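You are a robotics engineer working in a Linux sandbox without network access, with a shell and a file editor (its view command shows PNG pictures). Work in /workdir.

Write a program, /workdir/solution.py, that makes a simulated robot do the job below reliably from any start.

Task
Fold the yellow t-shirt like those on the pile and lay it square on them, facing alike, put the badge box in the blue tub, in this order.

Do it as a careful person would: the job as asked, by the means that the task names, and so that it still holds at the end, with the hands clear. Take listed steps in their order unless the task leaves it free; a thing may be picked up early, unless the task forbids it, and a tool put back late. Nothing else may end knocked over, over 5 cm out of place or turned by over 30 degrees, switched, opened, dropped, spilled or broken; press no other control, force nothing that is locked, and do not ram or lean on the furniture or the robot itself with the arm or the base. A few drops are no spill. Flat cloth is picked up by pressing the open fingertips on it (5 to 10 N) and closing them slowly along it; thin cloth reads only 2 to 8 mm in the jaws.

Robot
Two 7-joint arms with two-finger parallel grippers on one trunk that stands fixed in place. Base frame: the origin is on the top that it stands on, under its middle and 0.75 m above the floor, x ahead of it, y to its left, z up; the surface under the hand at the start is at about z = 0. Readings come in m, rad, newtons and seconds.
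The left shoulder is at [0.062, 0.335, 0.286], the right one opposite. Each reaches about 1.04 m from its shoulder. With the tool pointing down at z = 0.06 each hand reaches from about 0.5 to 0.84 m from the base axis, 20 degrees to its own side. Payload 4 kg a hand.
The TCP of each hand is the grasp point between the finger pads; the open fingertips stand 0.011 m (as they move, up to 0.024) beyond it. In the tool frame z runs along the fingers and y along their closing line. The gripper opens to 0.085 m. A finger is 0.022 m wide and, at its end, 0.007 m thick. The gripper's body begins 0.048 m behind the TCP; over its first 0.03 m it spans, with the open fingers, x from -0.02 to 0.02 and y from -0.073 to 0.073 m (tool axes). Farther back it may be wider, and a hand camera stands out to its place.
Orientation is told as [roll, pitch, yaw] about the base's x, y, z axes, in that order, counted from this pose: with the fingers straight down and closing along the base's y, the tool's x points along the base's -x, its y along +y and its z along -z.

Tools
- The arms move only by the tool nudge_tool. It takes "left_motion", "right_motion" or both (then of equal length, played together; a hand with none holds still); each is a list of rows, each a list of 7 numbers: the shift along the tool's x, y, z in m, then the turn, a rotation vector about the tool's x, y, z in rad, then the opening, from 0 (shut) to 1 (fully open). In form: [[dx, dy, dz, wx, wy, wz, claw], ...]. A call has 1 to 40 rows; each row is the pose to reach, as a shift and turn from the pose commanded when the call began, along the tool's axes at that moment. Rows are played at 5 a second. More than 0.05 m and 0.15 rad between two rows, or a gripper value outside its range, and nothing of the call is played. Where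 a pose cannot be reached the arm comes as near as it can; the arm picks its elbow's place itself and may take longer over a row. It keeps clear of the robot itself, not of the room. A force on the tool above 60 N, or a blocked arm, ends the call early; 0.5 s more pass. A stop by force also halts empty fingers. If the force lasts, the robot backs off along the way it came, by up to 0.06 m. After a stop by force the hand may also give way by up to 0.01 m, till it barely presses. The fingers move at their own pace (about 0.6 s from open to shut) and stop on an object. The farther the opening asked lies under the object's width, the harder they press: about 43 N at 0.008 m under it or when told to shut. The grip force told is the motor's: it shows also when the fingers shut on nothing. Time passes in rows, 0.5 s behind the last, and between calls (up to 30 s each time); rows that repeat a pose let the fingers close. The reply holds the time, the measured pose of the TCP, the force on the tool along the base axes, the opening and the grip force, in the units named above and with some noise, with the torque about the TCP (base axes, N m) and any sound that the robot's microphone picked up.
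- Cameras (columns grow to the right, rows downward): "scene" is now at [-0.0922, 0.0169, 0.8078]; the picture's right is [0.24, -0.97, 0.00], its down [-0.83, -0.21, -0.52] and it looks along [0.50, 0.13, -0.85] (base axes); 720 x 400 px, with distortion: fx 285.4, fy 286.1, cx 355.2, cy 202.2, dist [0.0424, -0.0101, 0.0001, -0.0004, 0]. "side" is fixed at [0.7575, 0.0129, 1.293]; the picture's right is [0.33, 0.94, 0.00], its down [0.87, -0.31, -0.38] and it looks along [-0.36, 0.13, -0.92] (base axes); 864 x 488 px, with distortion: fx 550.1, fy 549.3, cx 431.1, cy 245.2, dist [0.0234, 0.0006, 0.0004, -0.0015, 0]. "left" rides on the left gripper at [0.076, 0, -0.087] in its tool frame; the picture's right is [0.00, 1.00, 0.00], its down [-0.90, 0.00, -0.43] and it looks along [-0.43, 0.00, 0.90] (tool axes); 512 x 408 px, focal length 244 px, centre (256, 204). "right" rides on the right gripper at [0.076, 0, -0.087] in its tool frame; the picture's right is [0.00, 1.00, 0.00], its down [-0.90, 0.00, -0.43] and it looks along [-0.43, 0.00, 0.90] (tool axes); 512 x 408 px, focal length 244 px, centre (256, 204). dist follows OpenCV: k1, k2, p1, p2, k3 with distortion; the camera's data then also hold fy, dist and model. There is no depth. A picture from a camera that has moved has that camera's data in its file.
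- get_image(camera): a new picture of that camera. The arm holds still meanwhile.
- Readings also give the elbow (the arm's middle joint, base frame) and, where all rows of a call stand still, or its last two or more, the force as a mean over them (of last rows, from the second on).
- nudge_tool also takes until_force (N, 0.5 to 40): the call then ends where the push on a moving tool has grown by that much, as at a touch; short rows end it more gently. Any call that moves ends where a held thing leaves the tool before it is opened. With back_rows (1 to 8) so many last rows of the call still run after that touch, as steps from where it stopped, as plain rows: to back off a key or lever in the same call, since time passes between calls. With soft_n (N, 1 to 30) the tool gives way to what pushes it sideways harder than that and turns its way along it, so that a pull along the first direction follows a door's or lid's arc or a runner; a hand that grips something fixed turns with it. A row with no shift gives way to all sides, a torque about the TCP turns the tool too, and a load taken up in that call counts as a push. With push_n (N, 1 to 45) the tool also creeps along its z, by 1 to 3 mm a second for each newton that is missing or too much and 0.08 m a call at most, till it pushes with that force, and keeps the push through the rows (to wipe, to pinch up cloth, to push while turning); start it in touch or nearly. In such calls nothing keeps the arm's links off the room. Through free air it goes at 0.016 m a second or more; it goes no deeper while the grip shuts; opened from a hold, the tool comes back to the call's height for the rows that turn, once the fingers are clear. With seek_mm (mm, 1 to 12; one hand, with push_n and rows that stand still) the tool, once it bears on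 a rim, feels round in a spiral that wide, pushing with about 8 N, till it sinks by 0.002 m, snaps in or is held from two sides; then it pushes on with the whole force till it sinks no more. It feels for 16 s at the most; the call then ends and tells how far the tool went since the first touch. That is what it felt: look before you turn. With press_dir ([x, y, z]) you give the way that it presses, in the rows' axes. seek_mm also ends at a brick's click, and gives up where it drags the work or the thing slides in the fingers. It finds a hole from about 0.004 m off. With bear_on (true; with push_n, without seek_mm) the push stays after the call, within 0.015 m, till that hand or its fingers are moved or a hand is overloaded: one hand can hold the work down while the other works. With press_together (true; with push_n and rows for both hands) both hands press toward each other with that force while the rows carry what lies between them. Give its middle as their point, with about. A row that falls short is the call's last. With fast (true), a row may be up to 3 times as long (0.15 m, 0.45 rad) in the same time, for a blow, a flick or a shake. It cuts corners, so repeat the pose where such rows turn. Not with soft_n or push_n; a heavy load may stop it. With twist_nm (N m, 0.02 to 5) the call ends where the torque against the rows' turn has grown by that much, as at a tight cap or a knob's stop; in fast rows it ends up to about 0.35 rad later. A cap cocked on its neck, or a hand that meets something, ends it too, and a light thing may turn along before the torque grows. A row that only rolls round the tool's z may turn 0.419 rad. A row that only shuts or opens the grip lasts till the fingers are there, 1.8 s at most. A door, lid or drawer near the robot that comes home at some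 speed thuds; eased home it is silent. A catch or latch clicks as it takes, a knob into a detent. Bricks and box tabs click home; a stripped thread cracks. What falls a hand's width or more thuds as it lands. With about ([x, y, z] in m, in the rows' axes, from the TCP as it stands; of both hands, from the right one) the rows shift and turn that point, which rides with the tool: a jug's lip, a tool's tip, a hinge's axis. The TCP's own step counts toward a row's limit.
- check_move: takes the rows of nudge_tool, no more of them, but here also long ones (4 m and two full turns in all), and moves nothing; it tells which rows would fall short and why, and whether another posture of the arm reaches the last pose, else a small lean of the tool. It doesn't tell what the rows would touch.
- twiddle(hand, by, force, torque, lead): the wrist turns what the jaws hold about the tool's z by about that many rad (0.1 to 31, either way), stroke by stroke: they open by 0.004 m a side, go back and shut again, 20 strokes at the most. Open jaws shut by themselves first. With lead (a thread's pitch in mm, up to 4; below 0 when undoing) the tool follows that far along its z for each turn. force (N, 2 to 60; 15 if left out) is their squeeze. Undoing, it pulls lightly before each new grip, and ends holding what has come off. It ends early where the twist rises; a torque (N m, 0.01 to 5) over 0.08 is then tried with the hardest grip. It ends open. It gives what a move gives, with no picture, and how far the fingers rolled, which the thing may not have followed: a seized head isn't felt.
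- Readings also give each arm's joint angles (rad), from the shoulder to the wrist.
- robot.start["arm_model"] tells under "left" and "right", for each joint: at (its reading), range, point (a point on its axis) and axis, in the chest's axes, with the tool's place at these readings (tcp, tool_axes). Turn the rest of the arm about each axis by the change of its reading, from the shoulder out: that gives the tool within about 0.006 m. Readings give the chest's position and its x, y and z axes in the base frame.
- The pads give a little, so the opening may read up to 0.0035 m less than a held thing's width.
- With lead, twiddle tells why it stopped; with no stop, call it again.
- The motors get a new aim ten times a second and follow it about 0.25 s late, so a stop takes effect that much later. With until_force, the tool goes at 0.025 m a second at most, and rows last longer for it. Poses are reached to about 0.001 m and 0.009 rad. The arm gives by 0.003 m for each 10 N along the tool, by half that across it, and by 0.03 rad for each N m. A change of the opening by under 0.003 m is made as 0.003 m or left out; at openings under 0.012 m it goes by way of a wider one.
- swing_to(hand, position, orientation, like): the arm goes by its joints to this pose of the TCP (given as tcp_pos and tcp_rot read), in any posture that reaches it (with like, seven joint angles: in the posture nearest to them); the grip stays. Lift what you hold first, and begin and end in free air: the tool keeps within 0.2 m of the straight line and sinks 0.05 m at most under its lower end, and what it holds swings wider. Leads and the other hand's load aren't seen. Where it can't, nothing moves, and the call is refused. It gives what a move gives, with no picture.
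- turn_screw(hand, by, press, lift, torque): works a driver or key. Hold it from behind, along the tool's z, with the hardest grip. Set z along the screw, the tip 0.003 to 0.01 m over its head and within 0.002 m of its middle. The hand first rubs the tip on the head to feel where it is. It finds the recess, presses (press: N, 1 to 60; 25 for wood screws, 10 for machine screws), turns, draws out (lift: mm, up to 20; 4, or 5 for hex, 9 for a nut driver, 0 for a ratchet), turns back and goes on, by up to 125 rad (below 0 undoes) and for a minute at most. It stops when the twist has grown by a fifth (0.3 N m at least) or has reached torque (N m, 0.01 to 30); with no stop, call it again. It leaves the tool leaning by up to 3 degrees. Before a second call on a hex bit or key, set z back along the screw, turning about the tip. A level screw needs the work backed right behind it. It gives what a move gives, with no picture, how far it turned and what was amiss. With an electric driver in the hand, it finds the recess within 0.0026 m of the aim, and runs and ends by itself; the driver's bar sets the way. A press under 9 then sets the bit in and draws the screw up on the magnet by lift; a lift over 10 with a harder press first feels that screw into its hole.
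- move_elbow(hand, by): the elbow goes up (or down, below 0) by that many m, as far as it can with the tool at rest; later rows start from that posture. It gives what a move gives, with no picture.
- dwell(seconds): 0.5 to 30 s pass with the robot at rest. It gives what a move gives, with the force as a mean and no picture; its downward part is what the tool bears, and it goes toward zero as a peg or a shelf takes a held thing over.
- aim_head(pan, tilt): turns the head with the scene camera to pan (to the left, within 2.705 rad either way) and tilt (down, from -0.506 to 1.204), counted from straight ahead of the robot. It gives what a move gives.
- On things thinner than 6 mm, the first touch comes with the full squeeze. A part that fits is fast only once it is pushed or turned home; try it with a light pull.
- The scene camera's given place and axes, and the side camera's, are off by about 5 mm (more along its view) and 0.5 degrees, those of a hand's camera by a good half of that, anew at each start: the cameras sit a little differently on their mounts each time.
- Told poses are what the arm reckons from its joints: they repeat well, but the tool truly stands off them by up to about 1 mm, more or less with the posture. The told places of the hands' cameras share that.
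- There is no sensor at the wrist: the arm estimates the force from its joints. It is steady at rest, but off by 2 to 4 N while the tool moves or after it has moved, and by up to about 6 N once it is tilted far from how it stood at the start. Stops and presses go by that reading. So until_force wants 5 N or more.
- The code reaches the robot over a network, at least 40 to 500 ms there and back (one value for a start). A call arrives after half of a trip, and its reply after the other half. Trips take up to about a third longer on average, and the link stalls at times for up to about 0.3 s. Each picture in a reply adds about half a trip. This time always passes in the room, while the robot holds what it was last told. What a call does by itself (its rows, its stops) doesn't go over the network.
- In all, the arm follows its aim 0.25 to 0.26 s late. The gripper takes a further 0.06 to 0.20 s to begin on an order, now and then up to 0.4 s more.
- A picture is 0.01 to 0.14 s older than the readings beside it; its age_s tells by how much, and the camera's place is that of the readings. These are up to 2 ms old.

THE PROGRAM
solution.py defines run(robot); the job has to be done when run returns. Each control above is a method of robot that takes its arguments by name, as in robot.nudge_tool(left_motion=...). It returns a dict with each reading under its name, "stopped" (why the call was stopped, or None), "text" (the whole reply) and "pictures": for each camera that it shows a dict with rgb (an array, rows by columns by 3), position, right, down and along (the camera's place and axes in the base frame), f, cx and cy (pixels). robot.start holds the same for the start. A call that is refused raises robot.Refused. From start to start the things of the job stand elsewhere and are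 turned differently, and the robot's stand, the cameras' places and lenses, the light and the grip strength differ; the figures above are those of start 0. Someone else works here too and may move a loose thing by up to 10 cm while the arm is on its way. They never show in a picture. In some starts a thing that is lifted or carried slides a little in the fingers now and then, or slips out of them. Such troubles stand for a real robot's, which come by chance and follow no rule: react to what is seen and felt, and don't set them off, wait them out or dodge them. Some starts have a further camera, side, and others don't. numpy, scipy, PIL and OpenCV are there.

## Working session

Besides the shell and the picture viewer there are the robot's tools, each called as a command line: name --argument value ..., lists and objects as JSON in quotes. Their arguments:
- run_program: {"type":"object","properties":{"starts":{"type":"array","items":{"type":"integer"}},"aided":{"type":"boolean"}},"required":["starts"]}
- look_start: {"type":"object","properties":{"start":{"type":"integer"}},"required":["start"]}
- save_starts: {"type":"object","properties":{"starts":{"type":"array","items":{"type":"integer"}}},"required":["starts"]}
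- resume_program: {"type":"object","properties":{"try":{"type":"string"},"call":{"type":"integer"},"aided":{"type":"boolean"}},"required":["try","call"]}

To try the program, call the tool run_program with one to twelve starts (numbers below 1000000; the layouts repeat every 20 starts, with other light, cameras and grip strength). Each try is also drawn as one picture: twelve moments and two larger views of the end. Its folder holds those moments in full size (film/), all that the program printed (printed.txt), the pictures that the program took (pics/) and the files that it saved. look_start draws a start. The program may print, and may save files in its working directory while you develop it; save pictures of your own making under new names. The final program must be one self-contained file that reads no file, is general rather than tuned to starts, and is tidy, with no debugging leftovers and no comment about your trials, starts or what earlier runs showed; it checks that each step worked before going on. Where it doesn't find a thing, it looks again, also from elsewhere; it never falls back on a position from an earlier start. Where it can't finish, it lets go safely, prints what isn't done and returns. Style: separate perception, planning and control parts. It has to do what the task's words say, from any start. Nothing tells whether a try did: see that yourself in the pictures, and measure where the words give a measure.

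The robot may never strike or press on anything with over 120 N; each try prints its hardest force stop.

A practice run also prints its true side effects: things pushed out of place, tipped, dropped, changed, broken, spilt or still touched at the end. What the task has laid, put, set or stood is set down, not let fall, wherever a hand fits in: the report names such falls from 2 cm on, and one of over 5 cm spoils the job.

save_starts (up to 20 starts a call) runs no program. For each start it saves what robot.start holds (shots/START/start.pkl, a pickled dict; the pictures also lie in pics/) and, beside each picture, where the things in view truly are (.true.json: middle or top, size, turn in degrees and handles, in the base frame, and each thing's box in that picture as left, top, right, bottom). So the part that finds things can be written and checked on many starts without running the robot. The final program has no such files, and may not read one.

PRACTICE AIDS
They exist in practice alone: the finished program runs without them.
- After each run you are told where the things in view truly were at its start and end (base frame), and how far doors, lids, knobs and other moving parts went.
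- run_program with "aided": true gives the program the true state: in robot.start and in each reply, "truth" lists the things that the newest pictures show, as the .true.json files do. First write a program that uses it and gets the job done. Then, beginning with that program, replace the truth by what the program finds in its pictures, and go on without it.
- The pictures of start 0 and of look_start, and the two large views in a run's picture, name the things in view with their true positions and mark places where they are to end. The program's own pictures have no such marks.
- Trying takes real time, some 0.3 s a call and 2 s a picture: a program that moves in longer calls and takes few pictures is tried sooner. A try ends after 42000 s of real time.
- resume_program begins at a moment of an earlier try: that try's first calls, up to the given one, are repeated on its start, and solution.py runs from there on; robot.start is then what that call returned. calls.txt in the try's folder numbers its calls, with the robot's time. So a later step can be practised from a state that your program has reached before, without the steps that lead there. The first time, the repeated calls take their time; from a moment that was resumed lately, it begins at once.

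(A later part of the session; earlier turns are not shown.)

```bash
cd /workdir; cat src/c_planning.py src/d_control.py
```

```text
# ================================================================ planning
# A waypoint holds the place of the shut fingertips, the azimuth that the fingers point to, their
# dip below level, their roll, and the gap between the jaws. With no roll the jaws close along a
# level line and the camera is on top or on the far side. Yaw is where the camera's side points
# when the tool is set upright; the jaws close across it.

PINCH_GAP = 0.045
DEEP_PINCH_GAP = 0.07           # gathers a ridge tall enough to take the layer underneath along
EDGE_GRIP = 0.018               # how far inside the cloth's edge a finger's middle is set
COLLAR_GRIPS = ((0.09, 0.04), (0.09, 0.07), (0.09, 0.11), (0.09, 0.16))
ELBOWS_OUT = 40.0               # how far the tools lean apart when one hand is behind the other
HANGING_SKEW = 0.008            # how far the halved shirt's far side hangs toward the collar
LOOP_ROOM, LOOP_TURN = 0.028, 7.0   # the first flap is laid so far out, most where its fold stands in a loop
TRAILING = 35.0                 # how far they lean over while they tuck a flap under


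def tool_axes(azimuth, dip, roll):
    a, d = np.radians([azimuth, dip])
    z = np.array([np.cos(d) * np.cos(a), np.cos(d) * np.sin(a), -np.sin(d)])
    x = np.array([np.sin(d) * np.cos(a), np.sin(d) * np.sin(a), np.cos(d)])
    return np.stack([x, np.cross(z, x), z], 1) @ Rotation.from_rotvec([0, 0, np.radians(roll)]).as_matrix()


def tip_shortfall(gap):
    """How far the fingertips stand back from their shut place at this gap."""
    return float(np.interp(gap, [0.013, 0.029, 0.042, 0.059, 0.072, 0.085], [0, 0.0004, 0.002, 0.005, 0.0083, 0.013]))


def outward(hand, point):
    return heading(np.asarray(point)[:2] - SHOULDER[hand][:2])


def steepest_dip(hand, point, azimuth, lean=125.0, wish=90.0):
    """The dip nearest to a wish that keeps the wrist in easy reach, and by how much that fails."""
    dips = np.arange(90 - lean, 90.1 + min(lean, 35), 0.5)
    d = np.radians(dips)
    fingers = np.c_[np.outer(np.cos(d), direction(azimuth)), -np.sin(d)]
    wrists = np.asarray(point) - WRIST_TO_TIP * fingers - SHOULDER[hand]
    reach = np.linalg.norm(wrists, axis=1)
    level = np.linalg.norm(wrists[:, :2], axis=1)
    at_wrist = np.arccos(np.clip((reach ** 2 + FOREARM ** 2 - UPPER_ARM ** 2) / (2 * reach * FOREARM), -1, 1))
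    slope = np.arctan2(wrists[:, 2], level) - at_wrist
    forearms = np.c_[wrists[:, :2] * (np.cos(slope) / level)[:, None], np.sin(slope)]
    bend = np.degrees(np.arccos(np.clip((forearms * fingers).sum(1), -1, 1)))
    excess = (np.maximum(np.maximum(reach - WRIST_REACH[1], WRIST_REACH[0] - reach), 0)
              + 0.0035 * np.maximum(bend - WRIST_BEND, 0))
    best = np.argmin(excess * 1e5 + abs(dips - wish))
    return float(dips[best]), float(excess[best])


def upright(hand, point, yaw=None, gap=0.0, aside=0.0):
    """The waypoint at a point with the tool as upright as the arm allows.

    With `aside`, up to 1, the tool leans toward the arm's own side, to leave room for the other arm.
    """
    azimuth = outward(hand, point)
    azimuth += aside * (-90 * SIDE[hand] - azimuth) / 2
    roll = 0.0 if yaw is None else np.clip(azimuth - yaw, -WRIST_ROLL, WRIST_ROLL)
    return np.array([*point, azimuth, steepest_dip(hand, point, azimuth, wish=90 - aside * ELBOWS_OUT)[0], roll, gap])


def shifted(waypoint, by=(0, 0, 0), gap=None):
    return np.r_[waypoint[:3] + by, waypoint[3:6], waypoint[6] if gap is None else gap]


def leaning(waypoint, azimuth, lean, share):
    """The waypoint with its fingers turned some share of the way to a lean toward an azimuth."""
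    if not share:
        return waypoint
    level = (1 - share) * tool_axes(*waypoint[3:6])[:2, 2] + share * np.sin(np.radians(lean)) * direction(azimuth)
    return np.r_[waypoint[:3], heading(level), np.degrees(np.arccos(norm(level))),
                 waypoint[5] + heading(level) - waypoint[3], waypoint[6]]


def easy_yaw(hand, point, yaw, turn=0.0):
    """Of a yaw and its opposite, the one that needs less roll halfway through a coming turn."""
    easiest = outward(hand, point) - turn / 2
    return easiest + wrap(yaw - easiest, 180)


def viewpoint(hand, point, height, yaw=None):
    """The waypoint at a height from which a hand's camera has a point of the table in full sight."""
    def miss(spot):
        waypoint = upright(hand, at_height(spot, height), yaw)
        axes = tool_axes(*waypoint[3:6])
        camera, sight = waypoint[:3] + axes @ CAMERA, axes @ SIGHT
        cramped = max(0.29 - norm(spot - SHOULDER[hand][:2]), 0)
        return norm(point - (camera - sight * camera[2] / sight[2])[:2]) + 10 * cramped

    best = np.asarray(point, float)
    for step in (0.08, 0.08, 0.04, 0.02, 0.01):
        best = min(best + grid((-step, -step), (1.5 * step, 1.5 * step), step).reshape(-1, 2), key=miss)
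    return upright(hand, at_height(best, height), yaw, OPEN)


def touching(hand, point, yaw, gap):
    """The waypoint with both open fingertips just on a level point, as near to a yaw as reach allows."""
    for turn in sorted(range(-90, 91, 10), key=abs):
        azimuth = easy_yaw(hand, point, yaw + turn)
        dip, excess = steepest_dip(hand, point, azimuth, lean=25.0)
        if excess < 0.008:
            fingers = tool_axes(azimuth, dip, 0)[:, 2]
            edge = (0, 0, FINGER_WIDTH / 2 * abs(np.cos(np.radians(dip))))
            return np.array([*(point + tip_shortfall(gap) * fingers + edge), azimuth, dip, azimuth - yaw - turn, gap])
    raise Trouble('a spot on the table is out of reach')


def resample(keys, rows, calm):
    """One key a row along straight legs. `calm` rows are averaged, so hanging cloth does not swing."""
    times = np.r_[0, np.cumsum(rows)]
    count = max(1, int(np.ceil(times[-1] - 1e-6)))
    track = np.array([np.interp(np.linspace(0, times[-1], count + 1)[1:], times, column) for column in keys.T]).T
    padded = np.vstack([keys[:1]] * (calm - 1) + [track] + [keys[-1:]] * (calm - 1))
    return np.array([padded[i:i + calm].mean(0) for i in range(count + calm - 1)])


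class Hold:
    """Two hands that keep a line of cloth taut.

    A stance is the line's middle and its heading from the right hand to the left one. A fifth number,
    up to 1, makes the fingers point to the left of that line. `twist` is each tool's yaw from the heading.
    """

    def __init__(self, waypoints):
        left, right = waypoints['left'], waypoints['right']
        self.stance = np.r_[(left[:3] + right[:3]) / 2, wrap(heading(left - right) - 90) + 90]
        self.span = norm((left - right)[:2])
        self.twist = {hand: waypoints[hand][3] - waypoints[hand][5] - self.stance[3] for hand in HANDS}

    def waypoints(self, stance):
        *middle, line, trail = np.r_[stance, 0][:5]
        half = np.r_[direction(line), 0] * self.span / 2
        aside = direction(line)[0] ** 2 * min(middle[2] / 0.3, 1)
        return {hand: leaning(upright(hand, middle + SIDE[hand] * half, line + self.twist[hand], 0.0, aside),
                              line + 90, TRAILING, trail) for hand in HANDS}

    def tracks(self, stances, speed, calm):
        keys = np.array([np.r_[stance, 0][:5] for stance in (self.stance, *stances)])
        steps = np.diff(keys, axis=0)
        travel = np.linalg.norm(steps[:, :3], axis=1) + abs(np.radians(steps[:, 3])) * max(self.span / 2, 0.25)
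        rows = [self.waypoints(stance) for stance in resample(keys, travel / (speed * ROW_TIME) + 1e-6, calm)]
        return {hand: np.array([row[hand] for row in rows]) for hand in HANDS}


def parked(hand):
    return upright(hand, (0.42, 0.6 * SIDE[hand], 0.4), gap=OPEN)


def overhead(hand, point):
    """The waypoint high over a point, moved out from the shoulder as far as the arm needs."""
    offset = point[:2] - SHOULDER[hand][:2]
    return upright(hand, at_height(SHOULDER[hand][:2] + max(norm(offset), 0.38) * unit(offset), 0.6))


def hanging_pose(hand, z):
    """Where one hand holds the shirt up, in sight of the head and in reach of the other hand."""
    point, azimuth = (0.60, 0.08 * SIDE[hand], z), -45.0 * SIDE[hand]
    return np.array([*point, azimuth, steepest_dip(hand, point, azimuth)[0], 0.0, 0.0])


def reaching_in(hand, point, back, gap):
    """The level pose, camera down and some way back from a point, in which a hand takes hanging cloth."""
    azimuth = -65.0 * SIDE[hand]
    return np.array([*(point - back * np.r_[direction(azimuth), 0]), azimuth, 0.0, -180.0 * SIDE[hand], gap])


def wheel(start, end, riser):
    """Legs that turn the line between two grips over, without slack or strain; `riser` goes up."""
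    sinker = OTHER[riser]
    lines = [pose[riser][:3] - pose[sinker][:3] for pose in (start, end)]
    angles = [np.arctan2(line[1] * SIDE[riser], -line[2]) for line in lines]
    legs = []
    for share in np.linspace(0, 1, 5)[1:]:
        leg = {hand: start[hand] + share * (end[hand] - start[hand]) for hand in HANDS}
        middle = (leg[riser][:3] + leg[sinker][:3]) / 2
        angle = np.interp(share, (0, 1), angles)
        half = np.interp(share, (0, 1), [norm(line[1:]) / 2 for line in lines])
        for hand, sign in ((riser, 1), (sinker, -1)):
            leg[hand][1:3] = middle[1:] + sign * half * np.array([np.sin(angle) * SIDE[riser], -np.cos(angle)])
            leg[hand][4] = min(leg[hand][4], steepest_dip(hand, leg[hand][:3], leg[hand][3])[0])
        legs.append(leg)
    return legs


def shoulder_spots(cloth, place):
    """Where to pinch the shoulders: as far apart as their edges lie flat and free."""
    spots = []
    for side in (1, -1):
        edge = top_edge(side * np.arange(0.1, 0.23, 0.005))
        flat = edge[np.cumprod(abs(cloth.distance(place.world(edge))) < 0.008 + 0.04 * abs(edge[:, 0])) > 0]
        u = side * max(abs(flat[:, 0]).max(initial=0) - 0.035, 0.11)
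        spots.append(cloth.edge(place.world(top_edge(u)), -place.axes[1], 0.02)
                     + (EDGE_GRIP + PINCH_GAP / 2) * place.axes[1])
    return spots


def collar_spots(cloth, place):
    """The hand that takes the shirt beside its collar, from where it unfurls best, and the spots to try."""
    hand = 'left' if place.world(COLLAR_GRIPS[0])[1] > 0.36 else 'right'
    spots = place.world(np.multiply(COLLAR_GRIPS, (-SIDE[hand], 1)))
    return hand, spots[cloth.distance(spots) < -0.01]


def seam_spots(cloth, place, v):
    """Where to pinch the side seams at some v."""
    return [cloth.edge(place.world((side * HALF_WIDTH, v)), side * place.axes[0], 0.09) - side * EDGE_GRIP * place.axes[0]
            for side in (1, -1)]


def fold_line_pinches(spots, goal):
    """For each hand its spot and yaw, to gather a ridge along the line between two spots.

    `goal` is the heading that the hold is going to have.
    """
    right, left = sorted(spots, key=lambda spot: spot[1])
    line = heading(left - right)
    return {hand: (spot, easy_yaw(hand, spot, line, goal - line)) for hand, spot in (('left', left), ('right', right))}


def zigzag(pile, grips):
    """Stances that let the half-folded shirt down on the pile with both sides tucked under.

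    `grips` are the two pinches in the shirt's own coordinates. The long side hangs lowest: its sleeve
    lands first and is laid out to the pile's edge, then the hands come back over it.
    """
    target = collar_place(pile)
    u, v = np.mean(grips, 0) - (DEEP_PINCH_GAP / 2, 0)      # of the cloth at the fingertips
    edge = pile.size[1] / 2
    landing, hanging = HALF_SPAN - 2 * edge - LOOP_ROOM, u + HALF_SPAN
    path = [(landing, hanging + 0.05, 0), (landing, hanging + 0.02, 0), (-edge - 0.01, u + edge - 0.022 + LOOP_ROOM, 0),
            (0.0, u, 1), (u - 0.01, 0.03, 1), (u, 0.022, 1)]
    return [np.r_[target.world((across, v + HANGING_SKEW * (1 - back))), pile.top + height,
                  wrap(pile.angle - 90) + 90 + LOOP_TURN * (1 - back), back] for across, height, back in path]

# ================================================================ control

ELBOW_UP = (0.3, 0.0, 1.5, 0.0, 1.3, 0.0)               # angles of all joints but the first, in rad
REACHING_IN = (-0.6, 0.6, 0.1, 2.0, -1.4, 1.7, -0.5)    # those of an arm whose hand points level and inward


class Rig:
    """Both arms and the head, driven through waypoints."""

    def __init__(self, robot):
        self.robot = robot
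        self.state = robot.start
        self.now = {}
        for hand in HANDS:
            self.now[hand] = np.array([0, 0, 0, 0, 90, 180, min(self.gap(hand), OPEN)], float)
            self._adopt_measured(hand)

    def _order(self, control, **arguments):
        try:
            self.state = control(**arguments)
        except self.robot.Refused as refusal:
            raise Trouble(f'the robot refused a move ({refusal})') from refusal

    def gap(self, hand):
        return float(self.state[hand + '_width'])

    def holds_cloth(self, hand):
        return self.now[hand][6] == 0 and self.gap(hand) > 0.0003

    def force(self, hand):
        return np.array(self.state[hand + '_force'], float)

    def tip(self, hand):
        return self.now[hand][:3].copy()

    def _measured(self, hand):
        axes = Rotation.from_euler('xyz', self.state[hand + '_tcp_rot']).as_matrix() @ FINGERS_DOWN
        return np.array(self.state[hand + '_tcp_pos']) + TIP * axes[:, 2], axes

    def _adopt_measured(self, hand):
        tip, axes = self._measured(hand)
        guess = self.now[hand][3:6].copy()

        def misfit(angles):
            return np.r_[Rotation.from_matrix(axes.T @ tool_axes(*angles)).as_rotvec(), 5e-4 * (angles - guess)]

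        self.now[hand] = np.r_[tip, least_squares(misfit, guess).x, self.now[hand][6]]

    def swing(self, hand, waypoint, posture):
        """Go to a waypoint by the joints, into the posture nearest to seven joint angles."""
        axes = tool_axes(*waypoint[3:6])
        self._order(self.robot.swing_to, hand=hand, position=(waypoint[:3] - TIP * axes[:, 2]).tolist(),
                    orientation=Rotation.from_matrix(axes @ FINGERS_DOWN).as_euler('xyz').tolist(), like=list(posture))
        self.now[hand] = np.r_[waypoint[:6], self.now[hand][6]]
        self._adopt_measured(hand)

    def unwind(self, hand, waypoint):
        """Swing to a waypoint with the elbow up, or to one near it if the robot finds no way there."""
        for shift in ((0, 0, 0), (0, 0, -0.06), (-0.06, 0, -0.03), (-0.03, -0.08, -0.03)):
            goal = upright(hand, waypoint[:3] + shift)
            try:
                return self.swing(hand, goal, (-float(np.radians(goal[3])) * SIDE[hand], *ELBOW_UP))
            except Trouble as trouble:
                print(f'Trying again: {trouble}.')
        raise Trouble(f'the {hand} arm cannot be unwound')

    def turn_level(self, hand, waypoint):
        """Bring an empty hand to a level waypoint, by the joints if the robot finds a way."""
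        try:
            self.swing(hand, waypoint + (0, 0, 0, 0, 4, 0, 0), REACHING_IN)     # the dip avoids gimbal lock
        except Trouble:
            self.hop({hand: waypoint})

    def settle(self, goals):
        """Go to waypoints with empty hands, and straighten an arm that has wound itself up."""
        self.hop(goals)
        for hand, waypoint in goals.items():
            joints = self.state[hand + '_joint angles']
            if joints[1] < -0.1 or max(abs(joints[2]), abs(joints[4])) > 1.3:
                self.unwind(hand, waypoint)
                self.hop({hand: waypoint})

    def _rows(self, hand, track):
        """Rows for nudge_tool, and whether they are too long for plain rows."""
        track = np.vstack([self.now[hand], track])
        axes = np.array([tool_axes(*waypoint[3:6]) for waypoint in track])
        tcps = track[:, :3] - TIP * axes[:, :, 2]
        turns = Rotation.from_matrix(axes[0].T @ axes)
        too_long = (np.linalg.norm(np.diff(tcps, axis=0), axis=1).max() > 0.049
                    or (turns[:-1].inv() * turns[1:]).magnitude().max() > 0.145)
        rows = np.c_[(tcps - tcps[0]) @ axes[0], turns.as_rotvec(), np.clip(track[:, 6] / OPEN, 0, 1)]
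        return rows[1:].tolist(), bool(too_long)

    def _split_sharp_turns(self, tracks):
        """The tracks with rows put in wherever one row would turn a tool too far."""
        full = {hand: np.vstack([self.now[hand], track]) for hand, track in tracks.items()}
        turns = [Rotation.from_matrix([tool_axes(*waypoint[3:6]) for waypoint in track]) for track in full.values()]
        parts = np.ceil(np.max([(r[:-1].inv() * r[1:]).magnitude() for r in turns], 0) / 0.36 + 1e-9)
        return {hand: resample(track, parts, 1) for hand, track in full.items()}

    def play(self, tracks, **options):
        """Play one waypoint a row; tell whether the hands arrived. Options go to nudge_tool."""
        tracks = self._split_sharp_turns(tracks)
        for first in range(0, len(next(iter(tracks.values()))), 40):
            arguments = dict(options)
            for hand, track in tracks.items():
                arguments[hand + '_motion'], too_long = self._rows(hand, track[first:first + 40])
                if too_long:
                    arguments['fast'] = True
            self._order(self.robot.nudge_tool, **arguments)
            arrived = not self.state['stopped']
            for hand, track in tracks.items():
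                self.now[hand] = track[first:first + 40][-1].copy()
                tip, axes = self._measured(hand)
                askew = Rotation.from_matrix(axes.T @ tool_axes(*self.now[hand][3:6])).magnitude()
                arrived = arrived and norm(tip - self.tip(hand)) < 0.015 and askew < 0.08
            for hand in tracks:
                astray = norm(self._measured(hand)[0] - self.tip(hand)) > 0.003 and norm(self.force(hand)) < 4
                if options or astray or not arrived:
                    self._adopt_measured(hand)
            if not arrived:
                return False
        return True

    def try_move(self, *legs, speed=0.4, calm=1, **options):
        """Play legs in turn. A leg maps hands to waypoints and may set its 'speed' and least 'rows'."""
        hands = [hand for hand in HANDS if any(hand in leg for leg in legs)]
        keys, rows = [np.array([self.now[hand] for hand in hands])], []
        for leg in legs:
            keys.append(np.array([leg.get(hand, last) for hand, last in zip(hands, keys[-1])]))
            step = keys[-1] - keys[-2]
            turn = abs(np.c_[step[:, 3:6], step[:, 3] - step[:, 5]]).max()
            travel = np.linalg.norm(step[:, :3], axis=1).max() / (leg.get('speed', speed) * ROW_TIME)
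            rows.append(np.ceil(max(leg.get('rows', 1), travel, turn / 16) - 1e-6))
        track = resample(np.reshape(keys, (len(keys), -1)), rows, calm)
        return self.play({hand: track[:, 7 * i:7 * i + 7] for i, hand in enumerate(hands)}, **options)

    def move(self, *legs, **options):
        if not self.try_move(*legs, **options):
            raise Trouble('an arm did not get to its place')

    def hop(self, goals, *legs, clearance=0.11):
        """Go to waypoints by way of a safe height, then play further legs."""
        def raised(waypoints):
            return {hand: shifted(waypoints[hand], (0, 0, max(clearance - waypoints[hand][2], 0))) for hand in goals}

        route = [leg for leg, end in ((raised(self.now), self.now), (raised(goals), goals))
                 if any(end[hand][2] < clearance - 0.005 for hand in goals)]
        self.move(*route, goals, *legs)

    def carry(self, hold, *stances, speed=0.3, calm=6):
        """Take a two-handed hold through stances, easing in from the tools' present poses."""
        tracks = hold.tracks(stances, speed, calm)
        for hand, track in tracks.items():
            fade = np.linspace(1, 0, min(len(track), 8) + 1)[1:, None]
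            track[:len(fade), :6] += fade * (self.now[hand] - hold.waypoints(hold.stance)[hand])[:6]
        hold.stance = np.array(stances[-1], float)
        for _ in range(3):
            if self.play(tracks):
                return
            if not all(self.holds_cloth(hand) and norm(self.force(hand)) < 15 for hand in HANDS):
                break
            reached = sum(np.linalg.norm(tracks[hand][:, :3] - self.tip(hand), axis=1) for hand in HANDS).argmin()
            tracks = {hand: track[min(reached + 1, len(track) - 1):] for hand, track in tracks.items()}
        if max(norm(track[-1, :3] - self.tip(hand)) for hand, track in tracks.items()) > 0.03:
            raise Trouble('the hands did not get to their place with the shirt')

    def tauten(self, hold, span):
        """Lift a hold that is too narrow, and widen it to a span or till the cloth between the hands pulls."""
        if span - hold.span < 0.008:
            return
        self.carry(hold, hold.stance + (0, 0, 0.04, 0), calm=1)
        step = np.r_[direction(hold.stance[3]), 0] * (span - hold.span) / 2
        arrived = self.try_move({hand: shifted(self.now[hand], SIDE[hand] * step) for hand in HANDS},
                                speed=0.02, until_force=5)
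        hold.span = norm(self.tip('left') - self.tip('right')) - (0 if arrived else 0.005)

    def withdraw(self):
        """Take the open hands up and aside."""
        self.hop({hand: upright(hand, (0.42, 0.35 * SIDE[hand], 0.35), gap=OPEN) for hand in HANDS})

    def _limbs(self, camera):
        """Capsules round the parts of the arms that may stand in a camera's way."""
        limbs = []
        for hand in HANDS:
            if hand != camera:
                tip, axes = self._measured(hand)
                elbow, wrist = np.array(self.state[hand + '_elbow']), tip - WRIST_TO_TIP * axes[:, 2]
                palm = tip - 0.11 * axes[:, 2]
                limbs += [(at_height(SHOULDER[hand], 0), SHOULDER[hand], 0.06), (SHOULDER[hand], elbow, 0.075),
                          (elbow, wrist, 0.07), (wrist, palm, 0.06), (palm, palm + 0.08 * axes[:, 0], 0.06),
                          (palm, tip - 0.02 * axes[:, 2], 0.04 + self.gap(hand) / 2)]
        return limbs

    def look(self, camera):
        picture = self.robot.get_image(camera=camera)['pictures'][camera]
        return View(picture, self._limbs(camera), self.gap(camera) if camera in HANDS else None)

    def aim_head(self, point):
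        offset = np.asarray(point, float) - HEAD
        self._order(self.robot.aim_head, pan=float(np.arctan2(offset[1], offset[0])),
                    tilt=float(np.arctan2(-offset[2], norm(offset[:2]))))
```

```bash
cd /workdir; cat src/e_desk.py
```

```text
# ================================================================ the job: the rigid things

LEFT_ZONE = np.array([[0.1, 0.3], [0.76, 0.94]])    # where the pile, the box and the tub are sought
RIGHT_ZONE = np.array([[0.2, -0.45], [0.6, 0.05]])  # where the basket's middle is sought
BASKET_ASIDE = -0.375           # y of the basket's middle while the shirt is spread out
PILE_NEAR = 0.325               # y of the pile's middle where both hands reach over it
FREE_UP_TO = 0.40               # y up to which the table is needed for the shirt
OTHER_LOOKS = (((0.0, 0.0), 0.0), ((0.03, -0.06), 0.08), ((-0.06, 0.05), 0.08), ((0.0, -0.12), 0.14))


class Desk:
    """Finds the rigid things, makes room among them, puts them back and moves the box."""

    def __init__(self, rig):
        self.rig = rig
        self.pile = self.basket = self.box = self.tray = self.tub = None
        self.homes = {}
        self.ink = None                 # the print on the pile's topmost shirt
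        self.shirt_end = TABLE[0, 1]    # y up to which yellow cloth is not the pile's

    # ---------------------------------------------------------------- finding

    def search(self, hand, name, point, height, finder, yaw=0.0):
        for shift, rise in OTHER_LOOKS:
            self.rig.hop({hand: viewpoint(hand, np.add(point, shift), height + rise, yaw)})
            found = finder(self.rig.look(hand))
            if found is not None:
                return found
        raise Trouble(f'the {name} is not to be seen')

    def find_pile(self, near, top):
        zone = (np.maximum(near - (0.3, 0.25), (0.0, self.shirt_end)), np.minimum(near + (0.3, 0.25), TABLE[1] + 0.02))
        self.pile = self.search('left', 'pile', near, 0.4, lambda view: find_pile(view, zone, top), 90.0)
        return self.pile

    def find_basket(self):
        middle = RIGHT_ZONE.mean(0)
        self.basket = self.search('right', 'basket', self.basket.origin if self.basket else middle, 0.42,
                                  lambda view: find_rim(view, BASKET, middle, 0.25, np.arange(-40, 41, 2)))
        return self.basket

    def find_small_thing(self, name, last, colour, size, foot):
        """Find the box or the tub from close by; if it is not known yet, from afar first."""
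        def finder(view):
            return find_block(view, colour, size, foot, LEFT_ZONE)

        last = last or self.search('left', name, LEFT_ZONE.mean(0) + (0.17, 0), 0.36, finder)
        return self.search('left', name, last.origin, 0.2, finder)

    def find_box(self):
        self.box = self.find_small_thing('badge box', self.box, is_red, BOX, FLOOR_THICKNESS)
        return self.box

    def find_tub(self):
        self.tub = self.find_small_thing('blue tub', self.tub, is_blue, TUB, 0.0)
        return self.tub

    def find_tray(self):
        near = (self.tray or self.box).origin
        self.tray = self.search('left', 'tray', near, 0.22,
                                lambda view: find_rim(view, TRAY, near, 0.11, np.arange(-90, 90, 4)))
        return self.tray

    def survey(self):
        """Find everything, and feel how high the pile is."""
        self.rig.unwind('right', viewpoint('right', RIGHT_ZONE.mean(0), 0.42))
        self.rig.unwind('left', viewpoint('left', LEFT_ZONE.mean(0) + (0.17, 0), 0.36))
        self.rig.aim_head((0.55, 0.085, 0.07))
        self.find_tub()
        self.find_box()
        self.find_tray()
        pile = self.find_pile(LEFT_ZONE.mean(0) + (-0.04, 0.1), 0.04)
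        above = upright('left', at_height(pile.origin, pile.top + 0.04), 0.0)
        self.rig.hop({'left': above})
        self.rig.try_move({'left': shifted(above, (0, 0, -0.07))}, speed=0.025, until_force=6)
        self.homes['pile'] = self.find_pile(pile.origin, self.rig.tip('left')[2]).origin.copy()
        self.ink = read_print(self.rig.look('left'), self.pile)

    # ---------------------------------------------------------------- sliding

    def push(self, hand, x, start, end, z, yaw):
        """Push along y with both open fingertips."""
        down, there = (upright(hand, (x, y, z - tip_shortfall(OPEN)), yaw, OPEN) for y in (start, end))
        back = shifted(there, (0, 0.012 * np.sign(start - end), 0))
        self.rig.hop({hand: shifted(down, (0, 0, 0.08))}, clearance=0.18)
        self.rig.try_move({hand: down}, speed=0.025, until_force=8)
        if self.rig.tip(hand)[2] < down[2] + 0.003:
            self.rig.move({hand: down}, {hand: there, 'speed': 0.1}, {hand: back}, {hand: shifted(back, (0, 0, 0.18))})

    def slide_basket(self, y):
        """Push the basket's left wall from outside or inside till its middle is at y."""
        for _ in range(4):
            basket = self.find_basket()
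            self.homes.setdefault('basket', basket.origin.copy())
            if abs(basket.origin[1] - y) < 0.022:
                return
            side = np.sign(basket.origin[1] - y)
            wall = basket.origin[1] + BASKET[1] / 2
            end = y + BASKET[1] / 2 + side * (FINGER_WIDTH / 2 + 0.002)
            self.push('right', basket.origin[0], wall + side * 0.035, end, 0.016, 90.0)
            basket.origin[1] = y
        raise Trouble('the basket does not slide')

    def slide_board(self, y):
        """Push the board under the pile till its middle is at y."""
        for _ in range(4):
            x, now = self.find_pile(self.pile.origin, self.pile.top).origin
            if abs(now - y) < 0.035:
                return
            side = np.sign(now - y)
            edge = side * (BOARD[1] + FINGER_WIDTH) / 2
            self.push('left', x, now + edge + side * 0.025, y + edge, 0.0015, 90.0 * side)
            self.pile.origin[1] += y - now
        raise Trouble('the board does not slide')

    def send_board_home(self):
        if abs(self.pile.origin[1] - self.homes['pile'][1]) > 0.05:
            self.slide_board(self.homes['pile'][1])

    def slide_tray(self, goal):
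        """Drag the tray to a point by the box that stands in it."""
        for _ in range(4):
            tray = self.find_tray()
            self.homes.setdefault('tray', tray.origin.copy())
            if norm(tray.origin - goal) < 0.015:
                return
            self.grip_box()
            if not tray.covers(self.box.origin, -0.02):
                self.set_box_down(tray)
            grip = self.rig.now['left']
            play = 0.011 * unit(goal - tray.origin)
            ends = [upright('left', at_height(point, grip[2]), grip[3] - grip[5], grip[6]) for point in (goal + play, goal)]
            self.rig.move(*({'left': end} for end in ends), speed=0.06)
            self.let_box_go()
            tray.origin, self.box.origin = goal, goal
        raise Trouble('the tray does not slide')

    def make_room(self):
        corners = np.vstack([self.tray.corners(), self.box.corners()])
        board_end = Block(*self.pile.origin, self.pile.angle, BOARD).corners()[:, 0].max()
        if corners[:, 0].min() < board_end + 0.01 or corners[:, 1].min() < FREE_UP_TO:
            extent = np.ptp(self.tray.corners(), axis=0) / 2
            self.slide_tray(np.array([max(self.tray.origin[0], board_end + 0.025 + extent[0]),
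                                      self.tub.corners()[:, 1].min() - 0.012 - extent[1]]))
        self.slide_basket(BASKET_ASIDE)

    def put_back(self):
        self.rig.withdraw()
        self.slide_board(self.homes['pile'][1])
        self.slide_basket(self.homes['basket'][1])
        if 'tray' in self.homes:
            self.slide_tray(self.homes['tray'])

    def let_go(self):
        """Stand the box on whatever is under it, if it is in the hand, and lift the hands."""
        if self.holds_box():
            self.rig.try_move({'left': shifted(self.rig.now['left'], (0, 0, -0.07))}, speed=0.02, until_force=6)
            self.let_box_go()
        self.rig.withdraw()

    # ---------------------------------------------------------------- the box

    def holds_box(self):
        gap = self.rig.gap('left')
        return abs(gap - BOX[1]) < 0.007 and self.rig.state['left_grip_force'] > 5

    def grip_box(self):
        for _ in range(5):
            box = self.find_box()
            yaw = easy_yaw('left', box.origin, box.angle)
            above, down = (upright('left', at_height(box.origin, z), yaw, OPEN) for z in (box.top + 0.02, 0.014))
            self.rig.hop({'left': above})
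            again = find_block(self.rig.look('left'), is_red, BOX, FLOOR_THICKNESS, LEFT_ZONE)
            if again is None or norm(again.origin - box.origin) > 0.01:
                continue
            if self.rig.try_move({'left': down}, speed=0.025, until_force=8):
                self.rig.move({'left': shifted(down, gap=BOX[1] - 0.004), 'rows': 4}, {'rows': 2})
                if self.holds_box():
                    return
            self.let_box_go()
        raise Trouble('the badge box cannot be gripped')

    def set_box_down(self, vessel):
        """Carry the box low over the rims and lower it into the tray or the tub till it stands."""
        grip = self.rig.now['left'].copy()
        over = upright('left', at_height(vessel.origin, grip[2] + TUB[2] + 0.008),
                       easy_yaw('left', vessel.origin, vessel.angle), grip[6])
        self.rig.move({'left': shifted(grip, (0, 0, over[2] - grip[2]))}, {'left': over}, speed=0.12)
        if not self.holds_box():
            raise Trouble('the badge box slipped out')
        self.rig.try_move({'left': shifted(over, (0, 0, grip[2] - over[2] - 0.008))}, speed=0.02, until_force=6)
        if self.rig.tip('left')[2] > grip[2] + 0.02:
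            self.rig.hop({'left': shifted(grip, (0, 0, 0.01))}, {'left': grip, 'speed': 0.03}, clearance=over[2])
            raise Trouble('the badge box did not go in')
        self.box.origin = vessel.origin.copy()

    def let_box_go(self):
        loose = shifted(self.rig.now['left'], gap=max(self.rig.gap('left'), BOX[1] + 0.014))
        self.rig.move({'left': loose}, {'rows': 2}, {'left': shifted(loose, (0, 0, 0.09)), 'speed': 0.15})

    def put_box_in_tub(self):
        for _ in range(4):
            tub = self.find_tub()
            if tub.covers(self.find_box().origin, -0.015):
                return
            self.grip_box()
            try:
                self.set_box_down(tub)
            except Trouble as trouble:
                print(f'Trying again: {trouble}.')
            self.let_box_go()
        raise Trouble('the badge box does not stay in the tub')
```

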